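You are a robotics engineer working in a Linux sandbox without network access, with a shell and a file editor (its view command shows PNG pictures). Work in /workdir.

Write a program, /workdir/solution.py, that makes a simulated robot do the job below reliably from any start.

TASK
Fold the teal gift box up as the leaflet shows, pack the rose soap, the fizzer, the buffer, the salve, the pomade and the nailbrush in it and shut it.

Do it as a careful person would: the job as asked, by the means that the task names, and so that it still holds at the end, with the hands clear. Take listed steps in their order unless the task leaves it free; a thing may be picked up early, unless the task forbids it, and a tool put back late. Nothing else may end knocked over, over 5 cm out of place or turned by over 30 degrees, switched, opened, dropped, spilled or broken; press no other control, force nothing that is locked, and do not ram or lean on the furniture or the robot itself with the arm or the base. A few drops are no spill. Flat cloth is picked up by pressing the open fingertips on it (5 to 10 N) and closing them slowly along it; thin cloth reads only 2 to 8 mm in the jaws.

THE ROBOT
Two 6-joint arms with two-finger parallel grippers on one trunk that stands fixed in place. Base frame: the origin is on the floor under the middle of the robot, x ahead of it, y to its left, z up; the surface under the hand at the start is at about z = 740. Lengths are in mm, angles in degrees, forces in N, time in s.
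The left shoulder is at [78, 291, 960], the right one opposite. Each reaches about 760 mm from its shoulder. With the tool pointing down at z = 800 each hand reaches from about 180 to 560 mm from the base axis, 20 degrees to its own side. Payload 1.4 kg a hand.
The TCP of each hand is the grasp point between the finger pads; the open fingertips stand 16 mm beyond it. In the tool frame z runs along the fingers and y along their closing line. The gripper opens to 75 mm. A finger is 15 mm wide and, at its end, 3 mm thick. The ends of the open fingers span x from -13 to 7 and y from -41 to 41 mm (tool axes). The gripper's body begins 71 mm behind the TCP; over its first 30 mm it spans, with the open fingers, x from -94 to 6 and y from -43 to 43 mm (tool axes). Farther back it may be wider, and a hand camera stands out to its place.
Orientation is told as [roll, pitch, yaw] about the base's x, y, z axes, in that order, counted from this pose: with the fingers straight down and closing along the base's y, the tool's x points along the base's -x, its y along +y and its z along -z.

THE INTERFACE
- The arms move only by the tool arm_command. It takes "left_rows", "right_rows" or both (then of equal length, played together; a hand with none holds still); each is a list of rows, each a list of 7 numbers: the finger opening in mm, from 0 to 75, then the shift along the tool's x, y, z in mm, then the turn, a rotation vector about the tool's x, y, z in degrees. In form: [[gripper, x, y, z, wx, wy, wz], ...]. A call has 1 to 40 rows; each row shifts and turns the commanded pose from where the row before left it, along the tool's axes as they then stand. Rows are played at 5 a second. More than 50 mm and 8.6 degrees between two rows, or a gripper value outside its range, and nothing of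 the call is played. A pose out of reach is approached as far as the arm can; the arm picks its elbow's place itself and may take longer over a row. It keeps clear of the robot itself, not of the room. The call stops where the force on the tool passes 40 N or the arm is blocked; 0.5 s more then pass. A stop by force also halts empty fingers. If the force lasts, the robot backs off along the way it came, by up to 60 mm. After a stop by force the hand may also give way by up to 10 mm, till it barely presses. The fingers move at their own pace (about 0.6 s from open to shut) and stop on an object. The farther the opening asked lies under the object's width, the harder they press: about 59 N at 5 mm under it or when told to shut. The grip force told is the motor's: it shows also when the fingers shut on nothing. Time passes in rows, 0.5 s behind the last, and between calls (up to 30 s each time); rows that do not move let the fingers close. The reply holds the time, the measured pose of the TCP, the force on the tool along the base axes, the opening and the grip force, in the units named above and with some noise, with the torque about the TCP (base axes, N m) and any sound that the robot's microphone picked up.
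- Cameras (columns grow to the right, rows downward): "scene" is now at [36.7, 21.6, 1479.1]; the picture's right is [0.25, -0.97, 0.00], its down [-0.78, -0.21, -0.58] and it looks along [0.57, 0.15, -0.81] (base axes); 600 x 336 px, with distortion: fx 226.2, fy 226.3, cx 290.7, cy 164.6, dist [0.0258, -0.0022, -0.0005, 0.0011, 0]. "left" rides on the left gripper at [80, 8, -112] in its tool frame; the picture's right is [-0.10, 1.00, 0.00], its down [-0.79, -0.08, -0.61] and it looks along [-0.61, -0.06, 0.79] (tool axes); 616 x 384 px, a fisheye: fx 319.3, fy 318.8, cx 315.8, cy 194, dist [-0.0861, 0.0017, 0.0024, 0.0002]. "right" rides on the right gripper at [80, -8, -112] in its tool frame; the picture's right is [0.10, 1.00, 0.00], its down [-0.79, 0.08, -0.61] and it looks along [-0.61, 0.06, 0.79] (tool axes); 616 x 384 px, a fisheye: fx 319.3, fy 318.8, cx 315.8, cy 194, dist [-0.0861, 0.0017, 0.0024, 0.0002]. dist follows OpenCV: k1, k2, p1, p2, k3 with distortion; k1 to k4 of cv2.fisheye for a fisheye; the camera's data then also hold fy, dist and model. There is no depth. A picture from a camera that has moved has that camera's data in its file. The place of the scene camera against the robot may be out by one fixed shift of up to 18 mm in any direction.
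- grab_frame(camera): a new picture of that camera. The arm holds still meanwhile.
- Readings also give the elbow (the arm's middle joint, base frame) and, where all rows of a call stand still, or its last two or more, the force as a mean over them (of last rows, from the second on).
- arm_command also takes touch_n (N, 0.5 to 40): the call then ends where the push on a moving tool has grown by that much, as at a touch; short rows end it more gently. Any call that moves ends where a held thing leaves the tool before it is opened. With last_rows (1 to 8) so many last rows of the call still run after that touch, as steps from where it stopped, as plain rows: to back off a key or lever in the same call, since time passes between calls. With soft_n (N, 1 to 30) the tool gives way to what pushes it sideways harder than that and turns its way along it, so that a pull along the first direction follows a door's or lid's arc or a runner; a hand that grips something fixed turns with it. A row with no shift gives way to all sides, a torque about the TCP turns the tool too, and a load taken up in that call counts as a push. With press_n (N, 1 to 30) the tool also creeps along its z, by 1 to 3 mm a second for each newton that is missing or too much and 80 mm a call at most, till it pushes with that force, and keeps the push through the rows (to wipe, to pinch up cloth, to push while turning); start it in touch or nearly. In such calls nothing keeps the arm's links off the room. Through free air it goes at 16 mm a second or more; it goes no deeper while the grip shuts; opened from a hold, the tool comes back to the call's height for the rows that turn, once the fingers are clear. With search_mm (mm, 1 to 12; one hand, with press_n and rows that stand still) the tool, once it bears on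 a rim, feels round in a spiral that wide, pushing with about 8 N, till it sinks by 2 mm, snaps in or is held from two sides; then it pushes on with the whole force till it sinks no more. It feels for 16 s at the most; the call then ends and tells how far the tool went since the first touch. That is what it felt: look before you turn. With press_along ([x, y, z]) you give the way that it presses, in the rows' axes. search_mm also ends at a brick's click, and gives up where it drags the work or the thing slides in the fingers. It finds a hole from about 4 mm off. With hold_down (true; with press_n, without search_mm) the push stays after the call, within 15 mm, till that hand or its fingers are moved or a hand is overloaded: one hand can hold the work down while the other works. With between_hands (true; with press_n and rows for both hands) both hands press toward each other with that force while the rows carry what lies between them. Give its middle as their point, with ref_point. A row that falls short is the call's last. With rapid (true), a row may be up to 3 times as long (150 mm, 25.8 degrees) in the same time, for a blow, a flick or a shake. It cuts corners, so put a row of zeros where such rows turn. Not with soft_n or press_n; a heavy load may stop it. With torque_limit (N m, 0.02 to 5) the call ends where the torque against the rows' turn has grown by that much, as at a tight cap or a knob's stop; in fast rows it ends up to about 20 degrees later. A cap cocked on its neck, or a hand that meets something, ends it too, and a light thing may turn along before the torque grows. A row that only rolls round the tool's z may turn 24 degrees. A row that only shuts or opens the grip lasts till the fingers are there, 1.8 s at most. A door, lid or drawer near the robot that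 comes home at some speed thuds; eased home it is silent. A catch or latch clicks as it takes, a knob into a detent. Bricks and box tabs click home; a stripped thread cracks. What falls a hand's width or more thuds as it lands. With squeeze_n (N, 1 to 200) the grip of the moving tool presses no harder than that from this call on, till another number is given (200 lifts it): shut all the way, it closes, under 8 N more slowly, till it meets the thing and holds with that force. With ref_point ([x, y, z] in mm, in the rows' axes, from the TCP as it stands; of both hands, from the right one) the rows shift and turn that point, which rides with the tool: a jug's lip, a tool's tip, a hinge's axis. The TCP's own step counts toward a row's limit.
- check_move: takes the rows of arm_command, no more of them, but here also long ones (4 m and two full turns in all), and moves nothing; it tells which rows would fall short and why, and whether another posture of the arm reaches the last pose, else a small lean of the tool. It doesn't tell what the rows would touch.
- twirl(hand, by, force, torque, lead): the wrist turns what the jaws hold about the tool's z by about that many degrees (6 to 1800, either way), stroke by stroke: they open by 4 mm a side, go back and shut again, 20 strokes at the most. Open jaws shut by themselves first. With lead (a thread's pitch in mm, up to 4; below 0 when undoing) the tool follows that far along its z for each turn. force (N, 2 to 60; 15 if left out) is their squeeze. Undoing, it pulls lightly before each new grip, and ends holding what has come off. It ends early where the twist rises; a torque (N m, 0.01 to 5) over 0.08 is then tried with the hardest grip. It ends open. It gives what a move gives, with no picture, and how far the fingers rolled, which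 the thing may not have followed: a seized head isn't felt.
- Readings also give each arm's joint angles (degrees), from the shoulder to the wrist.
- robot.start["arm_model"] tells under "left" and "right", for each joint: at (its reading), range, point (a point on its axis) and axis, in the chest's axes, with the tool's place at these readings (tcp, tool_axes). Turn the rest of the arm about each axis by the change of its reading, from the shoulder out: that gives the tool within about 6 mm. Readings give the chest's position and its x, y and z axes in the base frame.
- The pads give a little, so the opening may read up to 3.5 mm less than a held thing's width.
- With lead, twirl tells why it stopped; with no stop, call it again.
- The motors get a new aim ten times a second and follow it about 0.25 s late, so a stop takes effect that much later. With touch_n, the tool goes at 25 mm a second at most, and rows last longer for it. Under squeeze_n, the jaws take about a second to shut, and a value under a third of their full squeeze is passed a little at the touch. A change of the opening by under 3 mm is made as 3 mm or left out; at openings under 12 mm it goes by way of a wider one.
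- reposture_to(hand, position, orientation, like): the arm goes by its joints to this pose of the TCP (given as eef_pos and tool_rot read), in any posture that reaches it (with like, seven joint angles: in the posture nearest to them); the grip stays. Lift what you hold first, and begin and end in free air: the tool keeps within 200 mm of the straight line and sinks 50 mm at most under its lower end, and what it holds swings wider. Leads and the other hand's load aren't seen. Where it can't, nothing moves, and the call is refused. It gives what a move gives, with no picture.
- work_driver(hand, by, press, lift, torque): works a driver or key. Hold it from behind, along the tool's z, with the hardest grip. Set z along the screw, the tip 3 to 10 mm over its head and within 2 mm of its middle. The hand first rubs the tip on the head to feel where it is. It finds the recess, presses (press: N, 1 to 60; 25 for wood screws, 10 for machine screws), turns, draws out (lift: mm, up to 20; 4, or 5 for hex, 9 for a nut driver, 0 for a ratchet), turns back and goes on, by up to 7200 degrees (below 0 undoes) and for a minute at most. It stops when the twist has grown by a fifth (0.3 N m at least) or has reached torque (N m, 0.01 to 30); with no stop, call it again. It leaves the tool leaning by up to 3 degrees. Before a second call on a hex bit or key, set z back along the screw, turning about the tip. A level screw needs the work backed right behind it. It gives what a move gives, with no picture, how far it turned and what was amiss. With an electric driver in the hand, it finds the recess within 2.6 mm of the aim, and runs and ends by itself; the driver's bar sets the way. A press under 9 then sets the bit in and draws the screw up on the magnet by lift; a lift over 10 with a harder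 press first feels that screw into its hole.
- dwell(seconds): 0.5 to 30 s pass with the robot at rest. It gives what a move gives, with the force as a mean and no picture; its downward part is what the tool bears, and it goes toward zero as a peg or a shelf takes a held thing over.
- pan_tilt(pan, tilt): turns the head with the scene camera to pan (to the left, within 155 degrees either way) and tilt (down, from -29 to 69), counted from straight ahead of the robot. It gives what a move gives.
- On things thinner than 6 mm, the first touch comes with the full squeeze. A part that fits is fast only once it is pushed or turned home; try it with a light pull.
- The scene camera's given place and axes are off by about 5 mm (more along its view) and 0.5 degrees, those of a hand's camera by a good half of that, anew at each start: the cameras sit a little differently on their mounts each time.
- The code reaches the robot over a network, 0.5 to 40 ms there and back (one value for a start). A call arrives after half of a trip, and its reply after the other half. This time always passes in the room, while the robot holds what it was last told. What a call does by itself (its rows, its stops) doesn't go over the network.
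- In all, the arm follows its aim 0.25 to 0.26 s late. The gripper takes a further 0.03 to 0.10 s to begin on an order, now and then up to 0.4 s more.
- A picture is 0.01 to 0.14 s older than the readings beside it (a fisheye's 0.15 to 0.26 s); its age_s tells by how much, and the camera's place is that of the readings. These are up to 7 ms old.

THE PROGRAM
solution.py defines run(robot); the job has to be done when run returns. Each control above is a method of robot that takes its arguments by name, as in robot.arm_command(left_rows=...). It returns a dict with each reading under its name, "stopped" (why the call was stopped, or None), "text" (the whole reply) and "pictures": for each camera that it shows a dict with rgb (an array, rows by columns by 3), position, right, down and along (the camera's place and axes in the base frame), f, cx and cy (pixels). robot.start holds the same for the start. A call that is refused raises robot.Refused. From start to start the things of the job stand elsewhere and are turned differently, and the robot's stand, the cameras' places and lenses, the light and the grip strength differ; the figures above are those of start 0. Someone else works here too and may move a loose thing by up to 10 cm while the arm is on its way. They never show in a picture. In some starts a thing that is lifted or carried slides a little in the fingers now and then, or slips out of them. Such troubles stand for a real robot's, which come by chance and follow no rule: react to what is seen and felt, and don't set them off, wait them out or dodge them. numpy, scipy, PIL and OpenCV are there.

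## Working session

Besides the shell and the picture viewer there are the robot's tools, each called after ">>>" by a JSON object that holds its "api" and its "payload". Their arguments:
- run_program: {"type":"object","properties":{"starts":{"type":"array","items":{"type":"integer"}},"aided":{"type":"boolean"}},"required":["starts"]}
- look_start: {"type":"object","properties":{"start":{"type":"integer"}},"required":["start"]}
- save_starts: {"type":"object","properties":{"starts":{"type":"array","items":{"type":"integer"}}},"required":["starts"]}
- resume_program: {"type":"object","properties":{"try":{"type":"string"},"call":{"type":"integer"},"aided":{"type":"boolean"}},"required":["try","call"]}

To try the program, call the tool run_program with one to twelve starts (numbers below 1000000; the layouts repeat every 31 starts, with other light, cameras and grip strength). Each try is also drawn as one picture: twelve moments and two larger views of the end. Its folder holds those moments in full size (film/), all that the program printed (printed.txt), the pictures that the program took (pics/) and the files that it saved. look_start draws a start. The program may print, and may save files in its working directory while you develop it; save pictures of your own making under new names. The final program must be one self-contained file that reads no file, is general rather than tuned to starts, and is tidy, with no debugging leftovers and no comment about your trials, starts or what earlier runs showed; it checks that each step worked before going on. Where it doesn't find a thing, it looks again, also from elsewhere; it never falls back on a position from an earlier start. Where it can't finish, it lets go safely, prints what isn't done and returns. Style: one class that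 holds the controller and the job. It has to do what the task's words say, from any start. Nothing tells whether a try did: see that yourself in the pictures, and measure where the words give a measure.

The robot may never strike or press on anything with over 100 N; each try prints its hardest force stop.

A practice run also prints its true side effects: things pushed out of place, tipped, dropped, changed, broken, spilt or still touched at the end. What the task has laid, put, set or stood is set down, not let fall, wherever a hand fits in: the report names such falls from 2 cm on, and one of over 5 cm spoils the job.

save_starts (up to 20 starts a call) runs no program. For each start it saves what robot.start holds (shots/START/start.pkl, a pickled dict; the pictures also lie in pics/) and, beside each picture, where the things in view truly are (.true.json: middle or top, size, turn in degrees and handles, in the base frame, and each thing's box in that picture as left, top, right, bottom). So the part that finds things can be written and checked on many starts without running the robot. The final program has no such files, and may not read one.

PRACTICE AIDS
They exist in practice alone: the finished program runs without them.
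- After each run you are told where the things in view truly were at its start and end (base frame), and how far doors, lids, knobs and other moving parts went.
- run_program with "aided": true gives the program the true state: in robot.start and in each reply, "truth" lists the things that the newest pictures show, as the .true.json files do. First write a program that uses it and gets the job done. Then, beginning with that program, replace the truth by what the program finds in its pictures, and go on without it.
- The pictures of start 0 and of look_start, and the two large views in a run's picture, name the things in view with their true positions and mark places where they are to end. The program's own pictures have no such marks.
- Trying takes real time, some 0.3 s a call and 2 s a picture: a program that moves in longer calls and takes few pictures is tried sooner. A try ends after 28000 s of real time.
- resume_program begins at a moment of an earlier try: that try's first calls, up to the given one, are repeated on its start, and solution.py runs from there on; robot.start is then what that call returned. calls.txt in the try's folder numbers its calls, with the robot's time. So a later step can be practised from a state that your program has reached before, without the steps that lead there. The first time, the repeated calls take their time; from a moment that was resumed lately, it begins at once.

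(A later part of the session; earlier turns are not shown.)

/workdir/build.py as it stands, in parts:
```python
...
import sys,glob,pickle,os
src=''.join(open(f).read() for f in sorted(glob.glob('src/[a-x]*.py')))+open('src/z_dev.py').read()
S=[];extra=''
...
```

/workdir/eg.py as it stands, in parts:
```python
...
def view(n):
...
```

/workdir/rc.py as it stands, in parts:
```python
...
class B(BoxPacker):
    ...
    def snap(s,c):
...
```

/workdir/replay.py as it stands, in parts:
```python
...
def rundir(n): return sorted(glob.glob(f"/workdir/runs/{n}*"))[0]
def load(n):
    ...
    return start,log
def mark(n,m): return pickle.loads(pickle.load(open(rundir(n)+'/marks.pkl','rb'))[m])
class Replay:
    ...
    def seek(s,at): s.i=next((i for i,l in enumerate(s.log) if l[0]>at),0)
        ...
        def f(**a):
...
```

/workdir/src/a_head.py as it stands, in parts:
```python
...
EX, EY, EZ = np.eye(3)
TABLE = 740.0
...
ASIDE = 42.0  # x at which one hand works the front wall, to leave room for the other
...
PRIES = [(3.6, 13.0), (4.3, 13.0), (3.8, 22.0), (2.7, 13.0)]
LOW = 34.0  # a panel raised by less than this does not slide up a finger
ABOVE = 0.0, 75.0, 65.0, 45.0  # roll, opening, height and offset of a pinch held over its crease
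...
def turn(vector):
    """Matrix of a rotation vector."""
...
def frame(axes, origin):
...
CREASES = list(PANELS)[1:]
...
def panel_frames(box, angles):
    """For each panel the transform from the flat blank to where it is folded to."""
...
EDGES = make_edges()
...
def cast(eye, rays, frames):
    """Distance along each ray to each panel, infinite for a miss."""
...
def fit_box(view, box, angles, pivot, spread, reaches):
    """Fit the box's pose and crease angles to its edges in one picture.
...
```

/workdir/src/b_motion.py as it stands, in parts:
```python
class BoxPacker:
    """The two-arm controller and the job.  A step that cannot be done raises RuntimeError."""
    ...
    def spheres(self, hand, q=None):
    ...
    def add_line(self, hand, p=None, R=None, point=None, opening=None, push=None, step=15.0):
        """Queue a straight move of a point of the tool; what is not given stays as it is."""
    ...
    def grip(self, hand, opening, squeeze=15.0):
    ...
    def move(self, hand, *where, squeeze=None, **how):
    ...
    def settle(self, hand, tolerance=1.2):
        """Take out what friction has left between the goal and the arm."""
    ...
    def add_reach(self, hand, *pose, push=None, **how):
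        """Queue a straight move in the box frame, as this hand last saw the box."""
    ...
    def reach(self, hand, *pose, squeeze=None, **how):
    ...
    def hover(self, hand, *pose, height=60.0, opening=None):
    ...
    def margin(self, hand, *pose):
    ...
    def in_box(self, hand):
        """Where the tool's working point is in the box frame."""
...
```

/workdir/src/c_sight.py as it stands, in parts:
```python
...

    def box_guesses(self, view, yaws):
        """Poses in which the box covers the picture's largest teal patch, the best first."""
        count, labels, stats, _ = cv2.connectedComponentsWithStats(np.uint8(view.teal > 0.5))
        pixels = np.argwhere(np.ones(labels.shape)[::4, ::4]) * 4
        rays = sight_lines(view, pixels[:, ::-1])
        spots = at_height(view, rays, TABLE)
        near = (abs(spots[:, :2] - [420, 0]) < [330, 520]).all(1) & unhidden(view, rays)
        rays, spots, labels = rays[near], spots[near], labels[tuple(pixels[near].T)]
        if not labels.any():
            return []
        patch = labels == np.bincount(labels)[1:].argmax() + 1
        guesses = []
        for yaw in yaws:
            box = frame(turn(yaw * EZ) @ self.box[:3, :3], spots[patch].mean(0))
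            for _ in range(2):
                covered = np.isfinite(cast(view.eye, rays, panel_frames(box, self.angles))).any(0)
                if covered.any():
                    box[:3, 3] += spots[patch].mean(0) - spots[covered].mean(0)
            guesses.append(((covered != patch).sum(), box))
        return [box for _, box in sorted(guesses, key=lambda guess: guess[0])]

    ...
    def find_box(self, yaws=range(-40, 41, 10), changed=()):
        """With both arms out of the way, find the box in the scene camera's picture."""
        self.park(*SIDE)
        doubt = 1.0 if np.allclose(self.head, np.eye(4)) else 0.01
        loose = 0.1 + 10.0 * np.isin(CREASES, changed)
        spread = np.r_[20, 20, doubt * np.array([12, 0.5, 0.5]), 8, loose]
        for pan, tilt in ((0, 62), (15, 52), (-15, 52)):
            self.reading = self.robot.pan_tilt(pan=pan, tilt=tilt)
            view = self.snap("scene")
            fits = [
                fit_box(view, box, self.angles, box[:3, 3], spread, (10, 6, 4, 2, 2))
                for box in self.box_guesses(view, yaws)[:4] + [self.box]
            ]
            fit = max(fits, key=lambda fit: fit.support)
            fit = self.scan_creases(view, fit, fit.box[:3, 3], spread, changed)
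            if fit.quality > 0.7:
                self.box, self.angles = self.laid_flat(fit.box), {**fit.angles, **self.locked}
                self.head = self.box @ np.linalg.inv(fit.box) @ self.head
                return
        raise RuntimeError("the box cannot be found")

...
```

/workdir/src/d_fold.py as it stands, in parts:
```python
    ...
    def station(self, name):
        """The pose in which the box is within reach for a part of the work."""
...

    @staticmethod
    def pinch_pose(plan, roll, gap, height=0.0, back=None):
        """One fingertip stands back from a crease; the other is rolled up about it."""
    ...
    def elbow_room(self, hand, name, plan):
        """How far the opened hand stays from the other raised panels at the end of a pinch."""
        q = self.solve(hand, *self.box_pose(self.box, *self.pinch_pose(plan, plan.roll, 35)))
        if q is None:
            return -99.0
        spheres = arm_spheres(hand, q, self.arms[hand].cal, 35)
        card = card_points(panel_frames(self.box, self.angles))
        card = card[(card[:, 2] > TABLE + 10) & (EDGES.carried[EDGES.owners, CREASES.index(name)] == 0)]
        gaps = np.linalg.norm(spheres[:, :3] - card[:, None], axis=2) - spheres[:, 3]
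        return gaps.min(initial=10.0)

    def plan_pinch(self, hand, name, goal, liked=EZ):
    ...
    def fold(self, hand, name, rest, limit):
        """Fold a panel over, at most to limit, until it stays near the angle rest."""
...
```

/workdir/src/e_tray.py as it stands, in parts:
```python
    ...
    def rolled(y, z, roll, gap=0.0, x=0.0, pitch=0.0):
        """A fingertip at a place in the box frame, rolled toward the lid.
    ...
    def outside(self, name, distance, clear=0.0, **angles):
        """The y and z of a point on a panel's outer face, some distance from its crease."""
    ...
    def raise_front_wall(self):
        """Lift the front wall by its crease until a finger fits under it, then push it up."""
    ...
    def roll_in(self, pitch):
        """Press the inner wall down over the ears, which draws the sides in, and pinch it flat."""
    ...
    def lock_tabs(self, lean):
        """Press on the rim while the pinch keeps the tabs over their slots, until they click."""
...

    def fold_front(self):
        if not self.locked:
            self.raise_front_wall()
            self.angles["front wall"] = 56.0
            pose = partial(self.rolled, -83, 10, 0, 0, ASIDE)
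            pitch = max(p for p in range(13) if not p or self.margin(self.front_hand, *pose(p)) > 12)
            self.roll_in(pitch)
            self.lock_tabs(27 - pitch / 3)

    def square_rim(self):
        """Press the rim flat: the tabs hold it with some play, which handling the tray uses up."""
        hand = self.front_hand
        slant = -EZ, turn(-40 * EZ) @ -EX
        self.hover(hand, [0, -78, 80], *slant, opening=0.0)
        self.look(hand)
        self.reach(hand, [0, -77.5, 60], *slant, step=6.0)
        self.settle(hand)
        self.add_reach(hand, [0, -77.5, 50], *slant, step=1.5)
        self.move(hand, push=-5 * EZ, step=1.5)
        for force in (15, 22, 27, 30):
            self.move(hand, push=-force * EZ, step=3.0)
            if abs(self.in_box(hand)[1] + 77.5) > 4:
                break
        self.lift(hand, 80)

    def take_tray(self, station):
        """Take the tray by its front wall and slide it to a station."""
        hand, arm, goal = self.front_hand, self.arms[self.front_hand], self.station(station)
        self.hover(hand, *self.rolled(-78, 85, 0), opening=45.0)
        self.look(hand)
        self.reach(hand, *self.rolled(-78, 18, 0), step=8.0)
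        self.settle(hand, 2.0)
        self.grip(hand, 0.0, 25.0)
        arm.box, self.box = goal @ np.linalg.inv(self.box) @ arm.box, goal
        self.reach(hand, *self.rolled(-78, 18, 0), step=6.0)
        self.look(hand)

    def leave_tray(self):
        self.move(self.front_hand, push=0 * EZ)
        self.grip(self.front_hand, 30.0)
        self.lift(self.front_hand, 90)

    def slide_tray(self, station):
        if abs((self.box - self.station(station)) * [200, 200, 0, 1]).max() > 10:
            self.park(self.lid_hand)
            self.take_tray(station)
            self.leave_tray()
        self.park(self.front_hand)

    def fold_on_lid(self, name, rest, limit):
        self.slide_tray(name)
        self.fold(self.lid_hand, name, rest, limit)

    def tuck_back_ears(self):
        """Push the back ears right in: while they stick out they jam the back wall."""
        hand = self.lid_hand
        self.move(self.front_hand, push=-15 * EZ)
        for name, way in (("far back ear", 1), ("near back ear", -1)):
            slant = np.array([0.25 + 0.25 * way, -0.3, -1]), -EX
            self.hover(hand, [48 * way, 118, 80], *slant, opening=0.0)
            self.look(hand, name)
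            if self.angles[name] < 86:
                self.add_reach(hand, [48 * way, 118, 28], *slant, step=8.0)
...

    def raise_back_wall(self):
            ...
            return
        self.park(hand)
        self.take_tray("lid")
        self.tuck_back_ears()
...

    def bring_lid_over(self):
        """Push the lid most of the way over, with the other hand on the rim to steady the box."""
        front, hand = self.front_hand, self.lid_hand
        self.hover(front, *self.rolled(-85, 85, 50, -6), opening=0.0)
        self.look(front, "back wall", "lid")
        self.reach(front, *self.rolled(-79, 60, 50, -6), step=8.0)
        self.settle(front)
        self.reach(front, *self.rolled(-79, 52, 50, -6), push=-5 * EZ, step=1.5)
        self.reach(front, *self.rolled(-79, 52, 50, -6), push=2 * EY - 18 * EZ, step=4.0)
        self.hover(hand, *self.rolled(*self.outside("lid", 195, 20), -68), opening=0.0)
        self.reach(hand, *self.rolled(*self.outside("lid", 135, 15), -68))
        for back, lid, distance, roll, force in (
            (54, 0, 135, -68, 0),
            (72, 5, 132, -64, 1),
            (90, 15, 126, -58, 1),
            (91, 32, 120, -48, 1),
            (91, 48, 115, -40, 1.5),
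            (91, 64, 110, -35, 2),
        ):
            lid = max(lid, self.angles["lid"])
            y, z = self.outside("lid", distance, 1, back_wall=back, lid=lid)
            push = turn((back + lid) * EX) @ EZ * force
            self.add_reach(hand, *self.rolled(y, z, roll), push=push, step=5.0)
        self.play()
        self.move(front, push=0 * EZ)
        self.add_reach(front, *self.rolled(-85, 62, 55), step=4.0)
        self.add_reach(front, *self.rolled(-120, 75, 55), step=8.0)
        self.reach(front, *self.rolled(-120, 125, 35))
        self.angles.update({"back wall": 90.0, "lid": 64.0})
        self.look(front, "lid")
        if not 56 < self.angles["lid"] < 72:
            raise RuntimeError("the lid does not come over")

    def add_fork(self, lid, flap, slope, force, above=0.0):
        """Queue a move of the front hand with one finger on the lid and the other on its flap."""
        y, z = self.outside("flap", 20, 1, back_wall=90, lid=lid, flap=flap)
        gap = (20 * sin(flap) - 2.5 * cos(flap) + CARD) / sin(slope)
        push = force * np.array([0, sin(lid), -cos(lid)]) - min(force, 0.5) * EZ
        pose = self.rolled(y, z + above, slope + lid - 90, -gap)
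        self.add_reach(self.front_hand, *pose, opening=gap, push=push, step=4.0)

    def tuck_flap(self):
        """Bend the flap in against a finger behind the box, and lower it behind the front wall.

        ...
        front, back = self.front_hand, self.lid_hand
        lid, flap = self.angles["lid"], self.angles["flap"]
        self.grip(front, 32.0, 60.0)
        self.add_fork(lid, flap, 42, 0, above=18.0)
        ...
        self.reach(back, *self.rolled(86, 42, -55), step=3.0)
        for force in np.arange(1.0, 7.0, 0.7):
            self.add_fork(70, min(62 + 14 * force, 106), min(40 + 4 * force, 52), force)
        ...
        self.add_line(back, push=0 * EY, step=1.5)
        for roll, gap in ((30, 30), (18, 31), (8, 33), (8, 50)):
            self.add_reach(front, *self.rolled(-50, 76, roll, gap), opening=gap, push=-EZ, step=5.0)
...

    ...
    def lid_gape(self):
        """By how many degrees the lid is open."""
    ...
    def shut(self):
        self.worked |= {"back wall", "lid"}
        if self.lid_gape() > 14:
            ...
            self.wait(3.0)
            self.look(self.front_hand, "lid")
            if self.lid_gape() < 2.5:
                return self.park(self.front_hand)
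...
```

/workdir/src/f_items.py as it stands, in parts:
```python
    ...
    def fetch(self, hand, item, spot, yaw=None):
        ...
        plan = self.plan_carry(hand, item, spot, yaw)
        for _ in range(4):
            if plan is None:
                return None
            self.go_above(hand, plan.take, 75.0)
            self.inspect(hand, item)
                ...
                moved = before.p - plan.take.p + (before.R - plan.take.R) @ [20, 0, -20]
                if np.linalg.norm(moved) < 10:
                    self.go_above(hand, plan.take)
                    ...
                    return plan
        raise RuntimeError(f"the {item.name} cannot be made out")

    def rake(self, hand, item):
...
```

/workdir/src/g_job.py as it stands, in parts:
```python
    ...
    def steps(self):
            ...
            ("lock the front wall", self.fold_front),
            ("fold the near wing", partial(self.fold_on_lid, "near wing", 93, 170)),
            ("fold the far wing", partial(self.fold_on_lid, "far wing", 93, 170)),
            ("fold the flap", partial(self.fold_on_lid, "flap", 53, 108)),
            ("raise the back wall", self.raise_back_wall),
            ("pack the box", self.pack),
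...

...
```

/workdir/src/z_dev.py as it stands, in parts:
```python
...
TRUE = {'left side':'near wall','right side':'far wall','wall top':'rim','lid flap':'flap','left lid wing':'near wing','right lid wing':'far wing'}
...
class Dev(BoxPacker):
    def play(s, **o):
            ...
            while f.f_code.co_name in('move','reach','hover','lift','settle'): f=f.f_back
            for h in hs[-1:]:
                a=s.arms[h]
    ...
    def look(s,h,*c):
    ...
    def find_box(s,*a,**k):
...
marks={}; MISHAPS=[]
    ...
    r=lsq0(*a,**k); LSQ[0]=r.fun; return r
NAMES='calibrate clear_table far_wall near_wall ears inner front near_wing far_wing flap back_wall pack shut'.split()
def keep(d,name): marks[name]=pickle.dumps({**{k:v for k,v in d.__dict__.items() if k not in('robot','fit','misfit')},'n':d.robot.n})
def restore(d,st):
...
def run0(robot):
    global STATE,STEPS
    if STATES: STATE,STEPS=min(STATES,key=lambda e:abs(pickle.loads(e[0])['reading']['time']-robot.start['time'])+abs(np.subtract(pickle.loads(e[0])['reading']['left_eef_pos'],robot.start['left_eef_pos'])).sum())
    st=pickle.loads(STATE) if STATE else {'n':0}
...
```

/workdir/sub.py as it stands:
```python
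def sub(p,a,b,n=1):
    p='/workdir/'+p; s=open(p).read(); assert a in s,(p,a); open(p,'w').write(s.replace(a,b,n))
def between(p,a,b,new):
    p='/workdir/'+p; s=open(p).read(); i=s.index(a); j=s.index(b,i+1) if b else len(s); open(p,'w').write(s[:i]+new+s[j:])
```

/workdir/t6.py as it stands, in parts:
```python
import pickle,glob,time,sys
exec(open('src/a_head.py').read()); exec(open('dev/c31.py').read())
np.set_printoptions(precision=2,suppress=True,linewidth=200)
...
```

```bash
cd /workdir && cat > /tmp/e.py <<'EOF'
from sub import *
sub('src/d_fold.py','''        card = card[(card[:, 2] > TABLE + 10) & (EDGES.carried[EDGES.owners, CREASES.index(name)] == 0)]
        gaps = np.linalg.norm(spheres[:, :3] - card[:, None], axis=2) - spheres[:, 3]
        return gaps.min(initial=10.0)
''','''        others = EDGES.carried[EDGES.owners, CREASES.index(name)] == 0
        card = card[others & (card[:, 2] > TABLE + 10), None]
        return (np.linalg.norm(spheres[:, :3] - card, axis=2) - spheres[:, 3]).min(initial=10.0)
''')
between('src/e_tray.py','    def fold_front(self):','    def square_rim','''    def fold_front(self):
        if not self.locked:
            self.raise_front_wall()
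            self.angles["front wall"] = 56.0
            poses = [self.rolled(-83, 10, 0, 0, ASIDE, pitch) for pitch in range(13)]
            free = [self.margin(self.front_hand, *pose) > 12 for pose in poses]
            pitch = np.flatnonzero(free).max(initial=0)
            self.roll_in(pitch)
            self.lock_tabs(27 - pitch / 3)
            self.square_rim()

''')
between('src/e_tray.py','    def take_tray(','    def leave_tray','''    def take_tray(self, station, height):
        """Take the tray by its front wall and slide it to a station."""
        hand, arm, goal = self.front_hand, self.arms[self.front_hand], self.station(station)
        self.hover(hand, *self.rolled(-78, 85, 0), opening=32.0)
        self.look(hand)
        self.reach(hand, *self.rolled(-78, height, 0), step=8.0)
        self.settle(hand, 2.0)
        self.grip(hand, 0.0, 25.0)
        arm.box, self.box = goal @ np.linalg.inv(self.box) @ arm.box, goal
        self.reach(hand, *self.rolled(-78, height, 0), push=-2 * EZ, step=6.0)
        self.look(hand)

''')
sub('src/e_tray.py','''            self.take_tray(station)
''','''            self.take_tray(station, 33)
''')
sub('src/e_tray.py','self.take_tray("lid")','self.take_tray("lid", 18)')
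between('src/e_tray.py','    def fold_on_lid(','    def tuck_back_ears','''    def fold_lid_edges(self):
        """Fold the wings and the flap; a second round mends what the first has disturbed."""
        for name, rest, limit in LID_EDGES * 2:
            if self.angles[name] < rest - 7:
                self.slide_tray(name)
                self.fold(self.lid_hand, name, rest, limit)

''')
sub('src/a_head.py','''LOW = 34.0''','''# The lid's edges: the angle that each should rest at, and the most that it is folded by.
LID_EDGES = [("near wing", 93, 170), ("far wing", 93, 170), ("flap", 54, 108)]
LOW = 34.0''')
between('src/g_job.py','            ("fold the near wing"','            ("raise the back','''            ("fold the wings and the flap", self.fold_lid_edges),
''')
sub('src/z_dev.py','near_wing far_wing flap back_wall','lid_edges back_wall')
between('src/e_tray.py','    def bring_lid_over(','    def add_fork','''    def bring_lid_over(self):
        """Push the lid most of the way over, with the other hand on the rim to steady the box.

        The back wall has to be up before the wings come down; so a lid that has a set from an
        earlier fold is pushed near its crease at first.
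        """
        front, hand = self.front_hand, self.lid_hand
        self.hover(front, *self.rolled(-85, 85, 50, -6), opening=0.0)
        self.look(front)
        self.reach(front, *self.rolled(-79, 60, 50, -6), step=8.0)
        self.settle(front, 2.0)
        self.reach(front, *self.rolled(-79, 52, 50, -6), push=-5 * EZ, step=1.5)
        self.reach(front, *self.rolled(-79, 52, 50, -6), push=2 * EY - 18 * EZ, step=4.0)
        if self.angles["lid"] < 20:
            distances, start = (135, 132, 126, 120, 115, 110), self.outside("lid", 195, 20)
        else:
            distances, start = (15, 10, 10, 20, 50, 105), self.outside("lid", 70, 45)
        self.hover(hand, *self.rolled(*start, -68), opening=0.0)
        self.reach(hand, *self.rolled(*self.outside("lid", distances[0] + 10, 15), -68))
        for distance, back, lid, roll, force in zip(
            distances,
            np.maximum([54, 72, 90, 91, 91, 91], self.angles["back wall"]),
            np.maximum([0, 5, 15, 32, 48, 64], self.angles["lid"]),
            (-68, -64, -58, -48, -40, -35),
            (0, 1, 1, 1, 1.5, 2),
        ):
            y, z = self.outside("lid", distance, 1, back_wall=back, lid=lid)
            push = turn((back + lid) * EX) @ EZ * force * 170 / (distance + 50)
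            self.reach(hand, *self.rolled(y, z, roll), push=push, step=5.0)
            if np.linalg.norm(self.in_box(hand)[1:] - [y, z]) > 14:
                raise RuntimeError("the lid catches on something")
        self.move(front, push=0 * EZ)
        self.add_reach(front, *self.rolled(-85, 62, 55), step=4.0)
        self.add_reach(front, *self.rolled(-120, 75, 55), step=8.0)
        self.reach(front, *self.rolled(-120, 125, 35))
        self.angles.update({"back wall": 90.0, "lid": 64.0})
        self.look(front, "lid")
        if not 17 < self.lid_gape() < 34:
            raise RuntimeError("the lid does not come over")

''')
sub('src/e_tray.py','''        lid, flap = self.angles["lid"], self.angles["flap"]
''','''        lid, flap = 90 - self.lid_gape(), self.angles["flap"]
''')
between('src/e_tray.py','        for force in np.arange(1.0, 7.0, 0.7):','        for roll, gap in ((30, 30)','''        above, height = 0.0, self.outside("flap", 20, back_wall=90, lid=71, flap=100)[1]
        for force in np.arange(1.0, 12.0, 0.7):
            self.add_fork(70, min(62 + 14 * force, 106), min(40 + 4 * force, 52), force, above)
            self.move(back, push=-force * self.box[:3, 1], step=0.5)
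            _, y, z = self.in_box(front)
            above += 0.6 * (height - z)
            if force > 3 and np.hypot(self.in_box(back)[1] - 2.7 - y, z - 50.5) < 152 + force / 3:
                self.add_fork(78, 106, 52, force, above / 2)
                self.play()
                if self.in_box(front)[2] < 66:
                    break
        else:
            raise RuntimeError("the flap does not go in")
        self.add_line(back, push=0 * EY, step=1.5)
''')
sub('src/e_tray.py','''self.worked |= {"back wall", "lid"}''','''self.worked |= {"back wall", "lid", "flap"}''')
# find_box: joint search for the lid
between('src/c_sight.py','    def box_guesses(','        count, labels','''    def box_guesses(self, view, yaws, shapes):
        """Poses and shapes in which the box covers the largest teal patch, the best first."""
''')
between('src/c_sight.py','        for yaw in yaws:','    @staticmethod\n    def scan','''        for yaw, angles in product(yaws, shapes):
            box = frame(turn(yaw * EZ) @ self.box[:3, :3], spots[patch].mean(0))
            for _ in range(3):
                covered = np.isfinite(cast(view.eye, rays, panel_frames(box, angles))).any(0)
                if covered.any():
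                    box[:3, 3] += spots[patch].mean(0) - spots[covered].mean(0)
            guesses.append(((covered != patch).sum(), box, angles))
        return [guess[1:] for guess in sorted(guesses, key=lambda guess: guess[0])]

''')
sub('src/c_sight.py','''        for pan, tilt in ((0, 62), (15, 52), (-15, 52)):
''','''        shapes = [self.angles]
        if "back wall" in changed:
            for back, lid in product((0, 32, 52, 70, 88), (0, 25, 50, 70, 90)):
                shapes.append({**self.angles, "back wall": back, "lid": lid})
        for pan, tilt in ((0, 62), (15, 52), (-15, 52)):
''')
sub('src/c_sight.py','''                fit_box(view, box, self.angles, box[:3, 3], spread, (10, 6, 4, 2, 2))
                for box in self.box_guesses(view, yaws)[:4] + [self.box]
''','''                fit_box(view, box, angles, box[:3, 3], spread, (10, 6, 4, 2, 2))
                for box, angles in [(self.box, self.angles), *self.box_guesses(view, yaws, shapes)[:5]]
''')
EOF
PYTHONPATH=. python3 /tmp/e.py; cat vf.py; grep -o " F[0-9]*,[-0-9]*/[^ ]* *\. [0-9]*" runs/087_start59/trace.txt | tail -7
```

```text
"""vf.py run mark[:crease..] [scale]: redo find_box offline from a mark and draw the first picture"""
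from replay import *
c,*ch=sys.argv[2].split(':'); ch=[x.replace('_',' ') for x in ch]
d=state(sys.argv[1]+":"+c); d.robot.seek(int(c)); d.park=lambda *h:None; views=[]; snap=d.snap
def sn(cam):
    if views: raise RuntimeError('first view failed')
    views.append(snap(cam)); return views[-1]
d.snap=sn
try: d.find_box(changed=ch)
except RuntimeError as e: print(e)
print('q%.2f'%d.fit.quality,d.fit.box[:3,3],{k:round(a) for k,a in d.fit.angles.items() if abs(a)>2})
im=draw(views[0],d.fit.box,d.fit.angles,2,4); c=project(views[0],place(d.fit.box,[0,70,30]))*4; x,y=int(c[0]),int(c[1])
cv2.imwrite('/workdir/v/b.png',im[max(y-250,0):y+250,max(x-380,0):x+380])
 F380,11/-0 . 476
 F397,79/-1 . 1207
 F395,78/-1 . 1272
 F397,100/1 . 1308
 F396,109/6 . 1358
 F394,61/-1 . 1434
 F394,61/-1 . 1446
```

```bash
cd /workdir && cat > af.py <<'EOF'
"""af.py run from to [crease,..]: redo the find_box calls of a run offline"""
from replay import *
run_=sys.argv[1]; lo,hi=map(int,sys.argv[2:4]); ch=[x.replace('_',' ') for x in sys.argv[4].split(',')] if len(sys.argv)>4 else []
M=pickle.load(open(rundir(run_)+'/marks.pkl','rb')); r=Replay(run_); K=sorted(int(k) for k in M if k.isdigit())
for n,k,a,o in r.log:
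    if k=='pan_tilt' and a=={'pan':0,'tilt':62} and lo<=n<=hi:
        d=BoxPacker(r); st=pickle.loads(M[str(max(c for c in K if c<n))]); st.pop('n'); restore(d,st); d.park=lambda *h:0; r.seek(n); snap=d.snap; V=[]
        def sn(cam):
            if V: raise RuntimeError
            V.append(1); return snap(cam)
        d.snap=sn; t=time.time()
        with suppress(RuntimeError): d.find_box(changed=ch)
        T={TRUE.get(x['name'][14:],x['name'][14:]):x.get('now') for x in r.log[r.i-1][3].get('truth',[])}
        print(n,'q%.2f'%d.fit.quality,d.fit.box[:2,3].round(),*['%s %.0f(%s)'%(c,d.fit.angles[c],T.get(c)) for c in ch],'%.0fs'%(time.time()-t))
EOF
python3 af.py 087_start59 1198 1440 back_wall,lid,flap; python3 af.py 087_start21 1126 1150 back_wall,lid,flap
```

```text
1204 q0.99 [397.  79.] back wall 50(None) lid 50(None) flap 31(None) 1s
1269 q0.99 [395.  78.] back wall 49(None) lid 52(None) flap 31(None) 1s
1305 q1.00 [396. 100.] back wall 52(None) lid 54(None) flap 33(None) 1s
1355 q0.97 [396. 109.] back wall 35(None) lid 42(None) flap 51(None) 1s
1431 q0.89 [394.  61.] back wall 49(None) lid 119(None) flap 0(-16.2) 1s
1132 q0.96 [ 397. -116.] back wall 43(None) lid 24(None) flap 32(None) 1s
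1146 q0.95 [ 397. -116.] back wall 43(None) lid 25(None) flap 33(None) 1s
```

```bash
cd /workdir && python3 - <<'EOF'
import pickle
M=pickle.load(open('runs/087_start21/marks.pkl','rb')); print([k for k in M if k.isdigit() and 1120<int(k)<1150])
EOF
python3 vf.py 087_start21 1131:back_wall:lid:flap | cut -c1-300
```

```text
['1124', '1131', '1145']
q0.96 [ 397.  -115.8  740. ] {'front wall': 89, 'rim': 89, 'inner wall': 90, 'back wall': 43, 'lid': 24, 'flap': 32, 'near wall': 90, 'near front ear': 90, 'near back ear': 91, 'near wing': 91, 'far wall': 89, 'far front ear': 90, 'far back ear': 92, 'far wing': 75}
```

View /workdir/v/b.png

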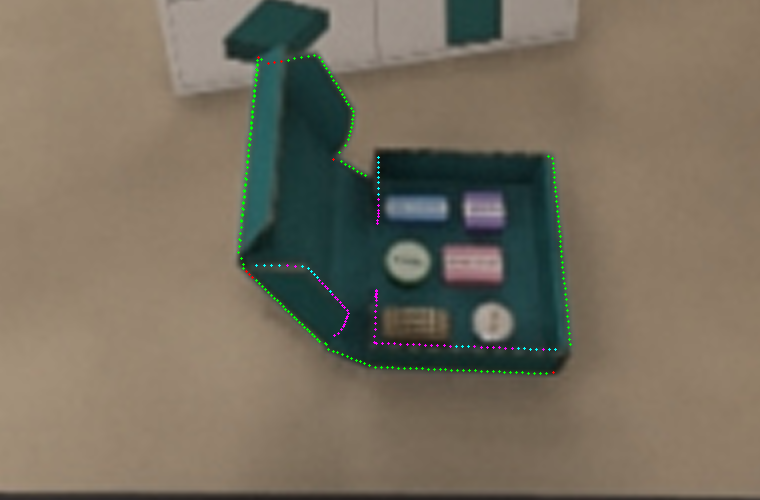

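```bash
cd /workdir && f(){ python3 vl.py $1 $2 1.0 | grep -o "^[0-9]* q....\|'back wall': [0-9]*\|'lid': [0-9]*\|'flap': [0-9]*" | tr '\n' ' '; echo; }; f 087_start33 1111:lid:flap,1140:lid:flap;  f 087_start59 1168:lid:flap,1234:lid:flap,1198:lid:flap,1263:lid:flap
```

```text
1111 q0.99 'back wall': 92 'lid': 64 'flap': 116 1140 q0.98 'back wall': 85 'lid': 93 'flap': 88 
1168 q1.00 'back wall': 90 'lid': 64 'flap': 50 1234 q0.75 'back wall': 89 'lid': 70 'flap': 11 1198 q0.99 'back wall': 83 'lid': 75 'flap': 35 1263 q0.99 'back wall': 82 'lid': 74 'flap': 35 
```

View /workdir/v/a.png

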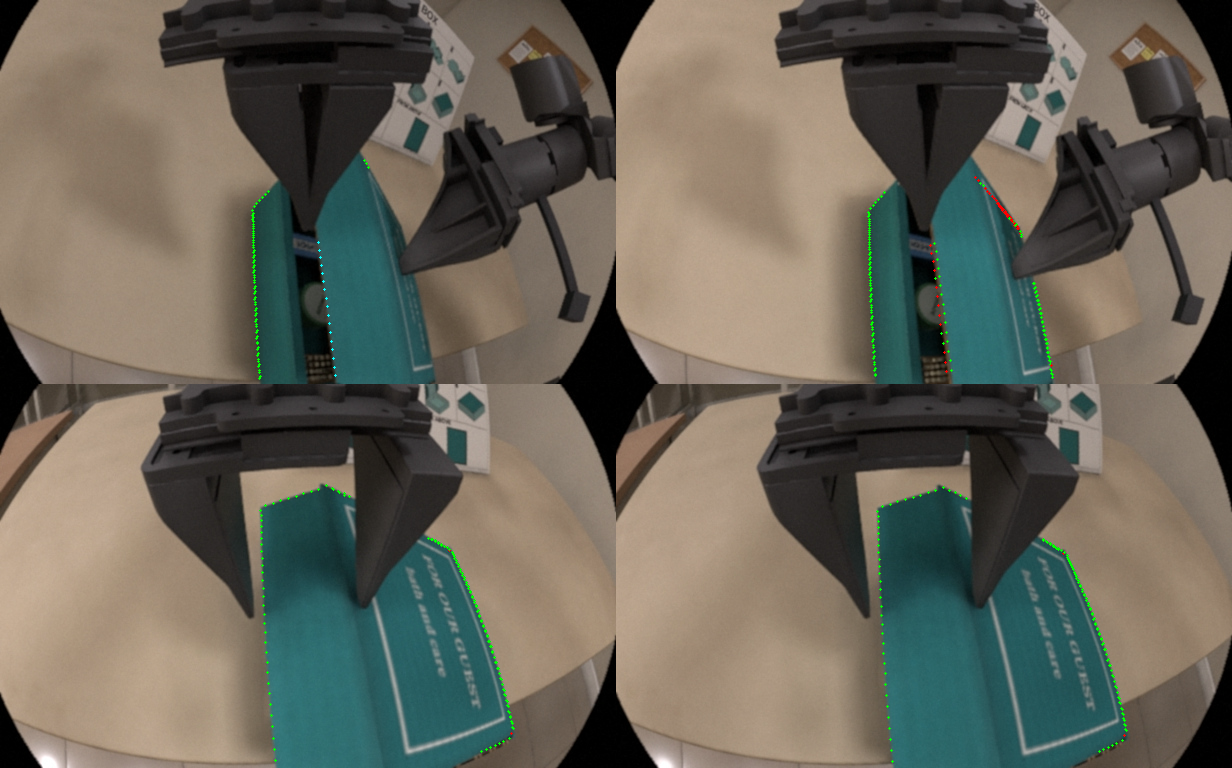

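```bash
cd /workdir && cat > /tmp/e.py <<'EOF'
from sub import *
sub('src/e_tray.py','''self.worked |= {"back wall", "lid", "flap"}''','''self.worked |= {"back wall", "lid"}''')
sub('src/e_tray.py','''            self.look(self.front_hand, "lid")
            if self.lid_gape() < 2.5:''','''            self.look(self.front_hand, "lid", "flap")
            self.worked.discard("flap")  # the scene camera cannot tell its angle
            if self.lid_gape() < 2.5 and self.angles["flap"] > 60:''')
sub('src/f_items.py','''        for _ in range(4):
            if plan is None:''','''        for tolerance in (10, 10, 25, np.inf):
            if plan is None:''')
sub('src/f_items.py','''np.linalg.norm(moved) < 10''','''np.linalg.norm(moved) < tolerance''')
sub('src/f_items.py','''        raise RuntimeError(f"the {item.name} cannot be made out")
''','''        return None
''')
EOF
PYTHONPATH=. python3 /tmp/e.py; python3 build.py; (N=40 python3 mock.py 2 > /tmp/m2 &  N=40 python3 mock.py 28 > /tmp/m28; wait); cat /tmp/m2 /tmp/m28 | grep -v "lock_tabs" | sed 's/ \. [0-9]* go_above.*//' | cut -c1-200;  sed -n '/== pack/,/== shut/p' runs/087_start21/trace.txt | grep -o "\[[0-9]* . [0-9.]* [^]]*\]\| z[-+][0-9]*\| p[-0-9]* g[0-9]*/[0-9]* f[0-9]*" | tr -d '\n'
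```

```text
== clear_table 34 z-4 p-22 g0/28 f0# nai l [330 322] > [470 370] p-22  r19/20 z-4
 z-4 p14 g0/42 f0# pom l [540 148] > [400 370] p14  r20/20 z-4
 z-4 p14 g0/24 f0# buf l [571 340] > [330 410] p14  r20/16 z-4
 z-4 p38 g0/36 f0# sal r [ 697 -213] > [ 330 -360] p38  r14/12 z-4
 p8 g0/24 f0# buf l [330 410] > [430  28] p8  r17/14
 p2 g0/42 f0# pom l [400 370] > [375  33] p2  r20/16
 p8 g0/28 f0# nai l [470 370] > [320  27] p8  r17/10
 p8 g0/36 f0# fiz r [ 527 -429] > [429 -35] p8  r19/4
 p8 g0/34 f0# ros r [ 428 -426] > [375 -29] p8  r20/14
 p8 g0/36 f0# sal r [ 330 -360] > [321 -35] p8  r15/4
c266 {right table: 21} [pry:1233, pinch:1212]
c267 {right table: 20} [pinch:1218, fold:1265 inner wall]
c290 {right box: (-4, 19, rim)} [roll_in:1374, fold_front:1440]
c382 {left table: 19} [pry:1233, pinch:1212]
c383 {left table: 18} [pinch:1218, fold:1265 far wing]
c452 {right box: (-2, 20, rim)} [raise_back_wall:1522, attempt:1960 back_wall]
c453 {left box: (0, 16, flap)} [raise_back_wall:1524, attempt:1960 back_wall]
c454 {right box: (-2, 28, inner wall)} [raise_back_wall:1526, attempt:1960 back_wall]
c610 {right box: (-1, 17, flap)} [tuck_flap:1615, shut:1648]
c614 {right box: (-6, 17, flap)} [press_lid:1633, tuck_flap:1628]
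c615 {right box: (-5, 44, flap)} [lift:885, press_lid:1635]
calls 619 time 1203 warnings 18
== clear_table 32 z-4 p8 g0/42 f0# pom l [449 242] > [530 280] p8  r20/20 z-4
 z-4 p8 g0/36 f0# sal r [ 478 -344] > [ 510 -390] p8  r20/20 z-4
 z-4 p26 g0/34 f0# ros r [ 609 -392] > [ 400 -380] p26  r20/20 z-4
 z-4 p26 g0/56 f0# buf l [633 307] > [440 280] p26 X r20/20 z-4
 p8 g0/24 f0# buf l [440 280] > [457  28] p8  r20/14
 p2 g0/42 f0# pom l [530 280] > [402  33] p2  r20/16
 p8 g0/28 f0# nai l [456 390] > [347  27] p8  r20/10
 p20 g0/36 f0# fiz r [ 469 -455] > [456 -35] p20  r20/11
 p8 g0/34 f0# ros r [ 400 -380] > [402 -29] p8  r20/14
 p8 g0/36 f0# sal r [ 510 -390] > [348 -35] p8  r20/4
c124 {left table: 20} [pry:1233, pinch:1212]
c125 {left table: 18, left q: ([ 25.,  48.,  74.,  55.,  91., 115.])} [pinch:1218, fold:1265 far wall]
c149 {left table: 20} [bend_over:1246, pinch:1212]
c152 {left table: 15} [pinch:1218, fold:1265 far wall]
c159 {left box: (-4, 38, far wall)} [slide_blank:1134, fold_side_wall:1277 near wall]
c161 {left box: (-1, 38, far wall)} [lift:885, slide_blank:1139]
c224 {left box: (-1, 33, near wall)} [slide_blank:1134, fold_ears:1314]
c310 {left box: (-4, 18, rim)} [roll_in:1374, fold_front:1440]
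c361 {right table: 19} [pry:1233, pinch:1212]
c363 {right table: 15, right box: (1, 22, lid)} [pinch:1218, fold:1265 near wing]
c411 {right table: 19} [pry:1233, pinch:1212]
c412 {right table: 21} [pinch:1218, fold:1265 far wing]
c453 {right table: 22} [pry:1233, pinch:1212]
c454 {right table: 20} [pinch:1218, fold:1265 flap]
c481 {left box: (-2, 21, rim)} [raise_back_wall:1522, attempt:1960 back_wall]
c482 {right box: (0, 17, flap)} [raise_back_wall:1524, attempt:1960 back_wall]
c483 {left box: (-2, 29, inner wall)} [raise_back_wall:1526, attempt:1960 back_wall]
c639 {left box: (-1, 16, flap)} [tuck_flap:1615, shut:1648]
c643 {left box: (-6, 16, flap)} [press_lid:1633, tuck_flap:1628]
c644 {left box: (-5, 45, flap)} [lift:885, press_lid:1635]
calls 648 time 1246 warnings 27
[915 l 0.69 buf+2-1/3] z-2 p8 g23/24 f13 z+2[935 l 0.58 buf-1-3/-6][938 l 0.80 pom+1+0] z-2 p2 g41/42 f8 z+3[958 l 0.71 pom-1+1][961 l 0.78 nai+3+0/-1] z-2 p8 g28/28 f10 z+2[981 l 0.75 nai+2+1/-6][986 r 0.70 fiz-2+1/0][989 r 0.62 fiz-2+2/0] z-1 p8 g36/36 f12 z+1[1009 r 0.72 fiz-0+5/12][1012 r 0.70 ros-0-2/-2][1015 r 0.70 ros-0+0/2][1018 r 0.70 ros+1-2/-2][1021 r 0.69 ros+1+0/2][1035 r 0.75 ros-1+0/2] z+1 p26 g34/34 f7 z+2[1056 r 0.66 ros-1+14/6][1059 r 0.65 sal+0+1] z-0 p8 g35/36 f11 z+2[1079 r 0.62 sal-2-0]
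```

```bash
cd /workdir && python3 - <<'EOF'
import lib
print({s:lib.start(s)['left_eef_pos'] for s in (13,16,29)})
keys=[lib.start(s)['left_eef_pos'] for s in (13,29)]
open('x1.py','w').write(f'''
def _tuck(s):
    if not hasattr(s,'forced') and min(np.abs(np.subtract(s.robot.start['left_eef_pos'],k)).max() for k in {keys})<.6:
        s.forced=1; _fork=s.add_fork
        def f(*a,**k):
            if a[3]>2: del s.add_fork; raise RuntimeError('forced')
            _fork(*a,**k)
        s.add_fork=f
    BoxPacker.tuck_flap(s)
Dev.tuck_flap=_tuck
''')
from sub import *
sub('src/z_dev.py',"for h in hs[-1:]:","for h in hs:")
EOF
python3 build.py x1.py; N=3 python3 mock.py 13 | tail -3 | cut -c1-200
```

```text
{13: [264.2, 65.2, 1006.1], 16: [309.5, 544.9, 952.6], 29: [318.6, 94.6, 953.1]}
c45 {left table: 12} [give:1791, give:2073]
c255 {right table: 21} [pry:1233, pinch:1212]
calls 642 time 1265 warnings 24
```

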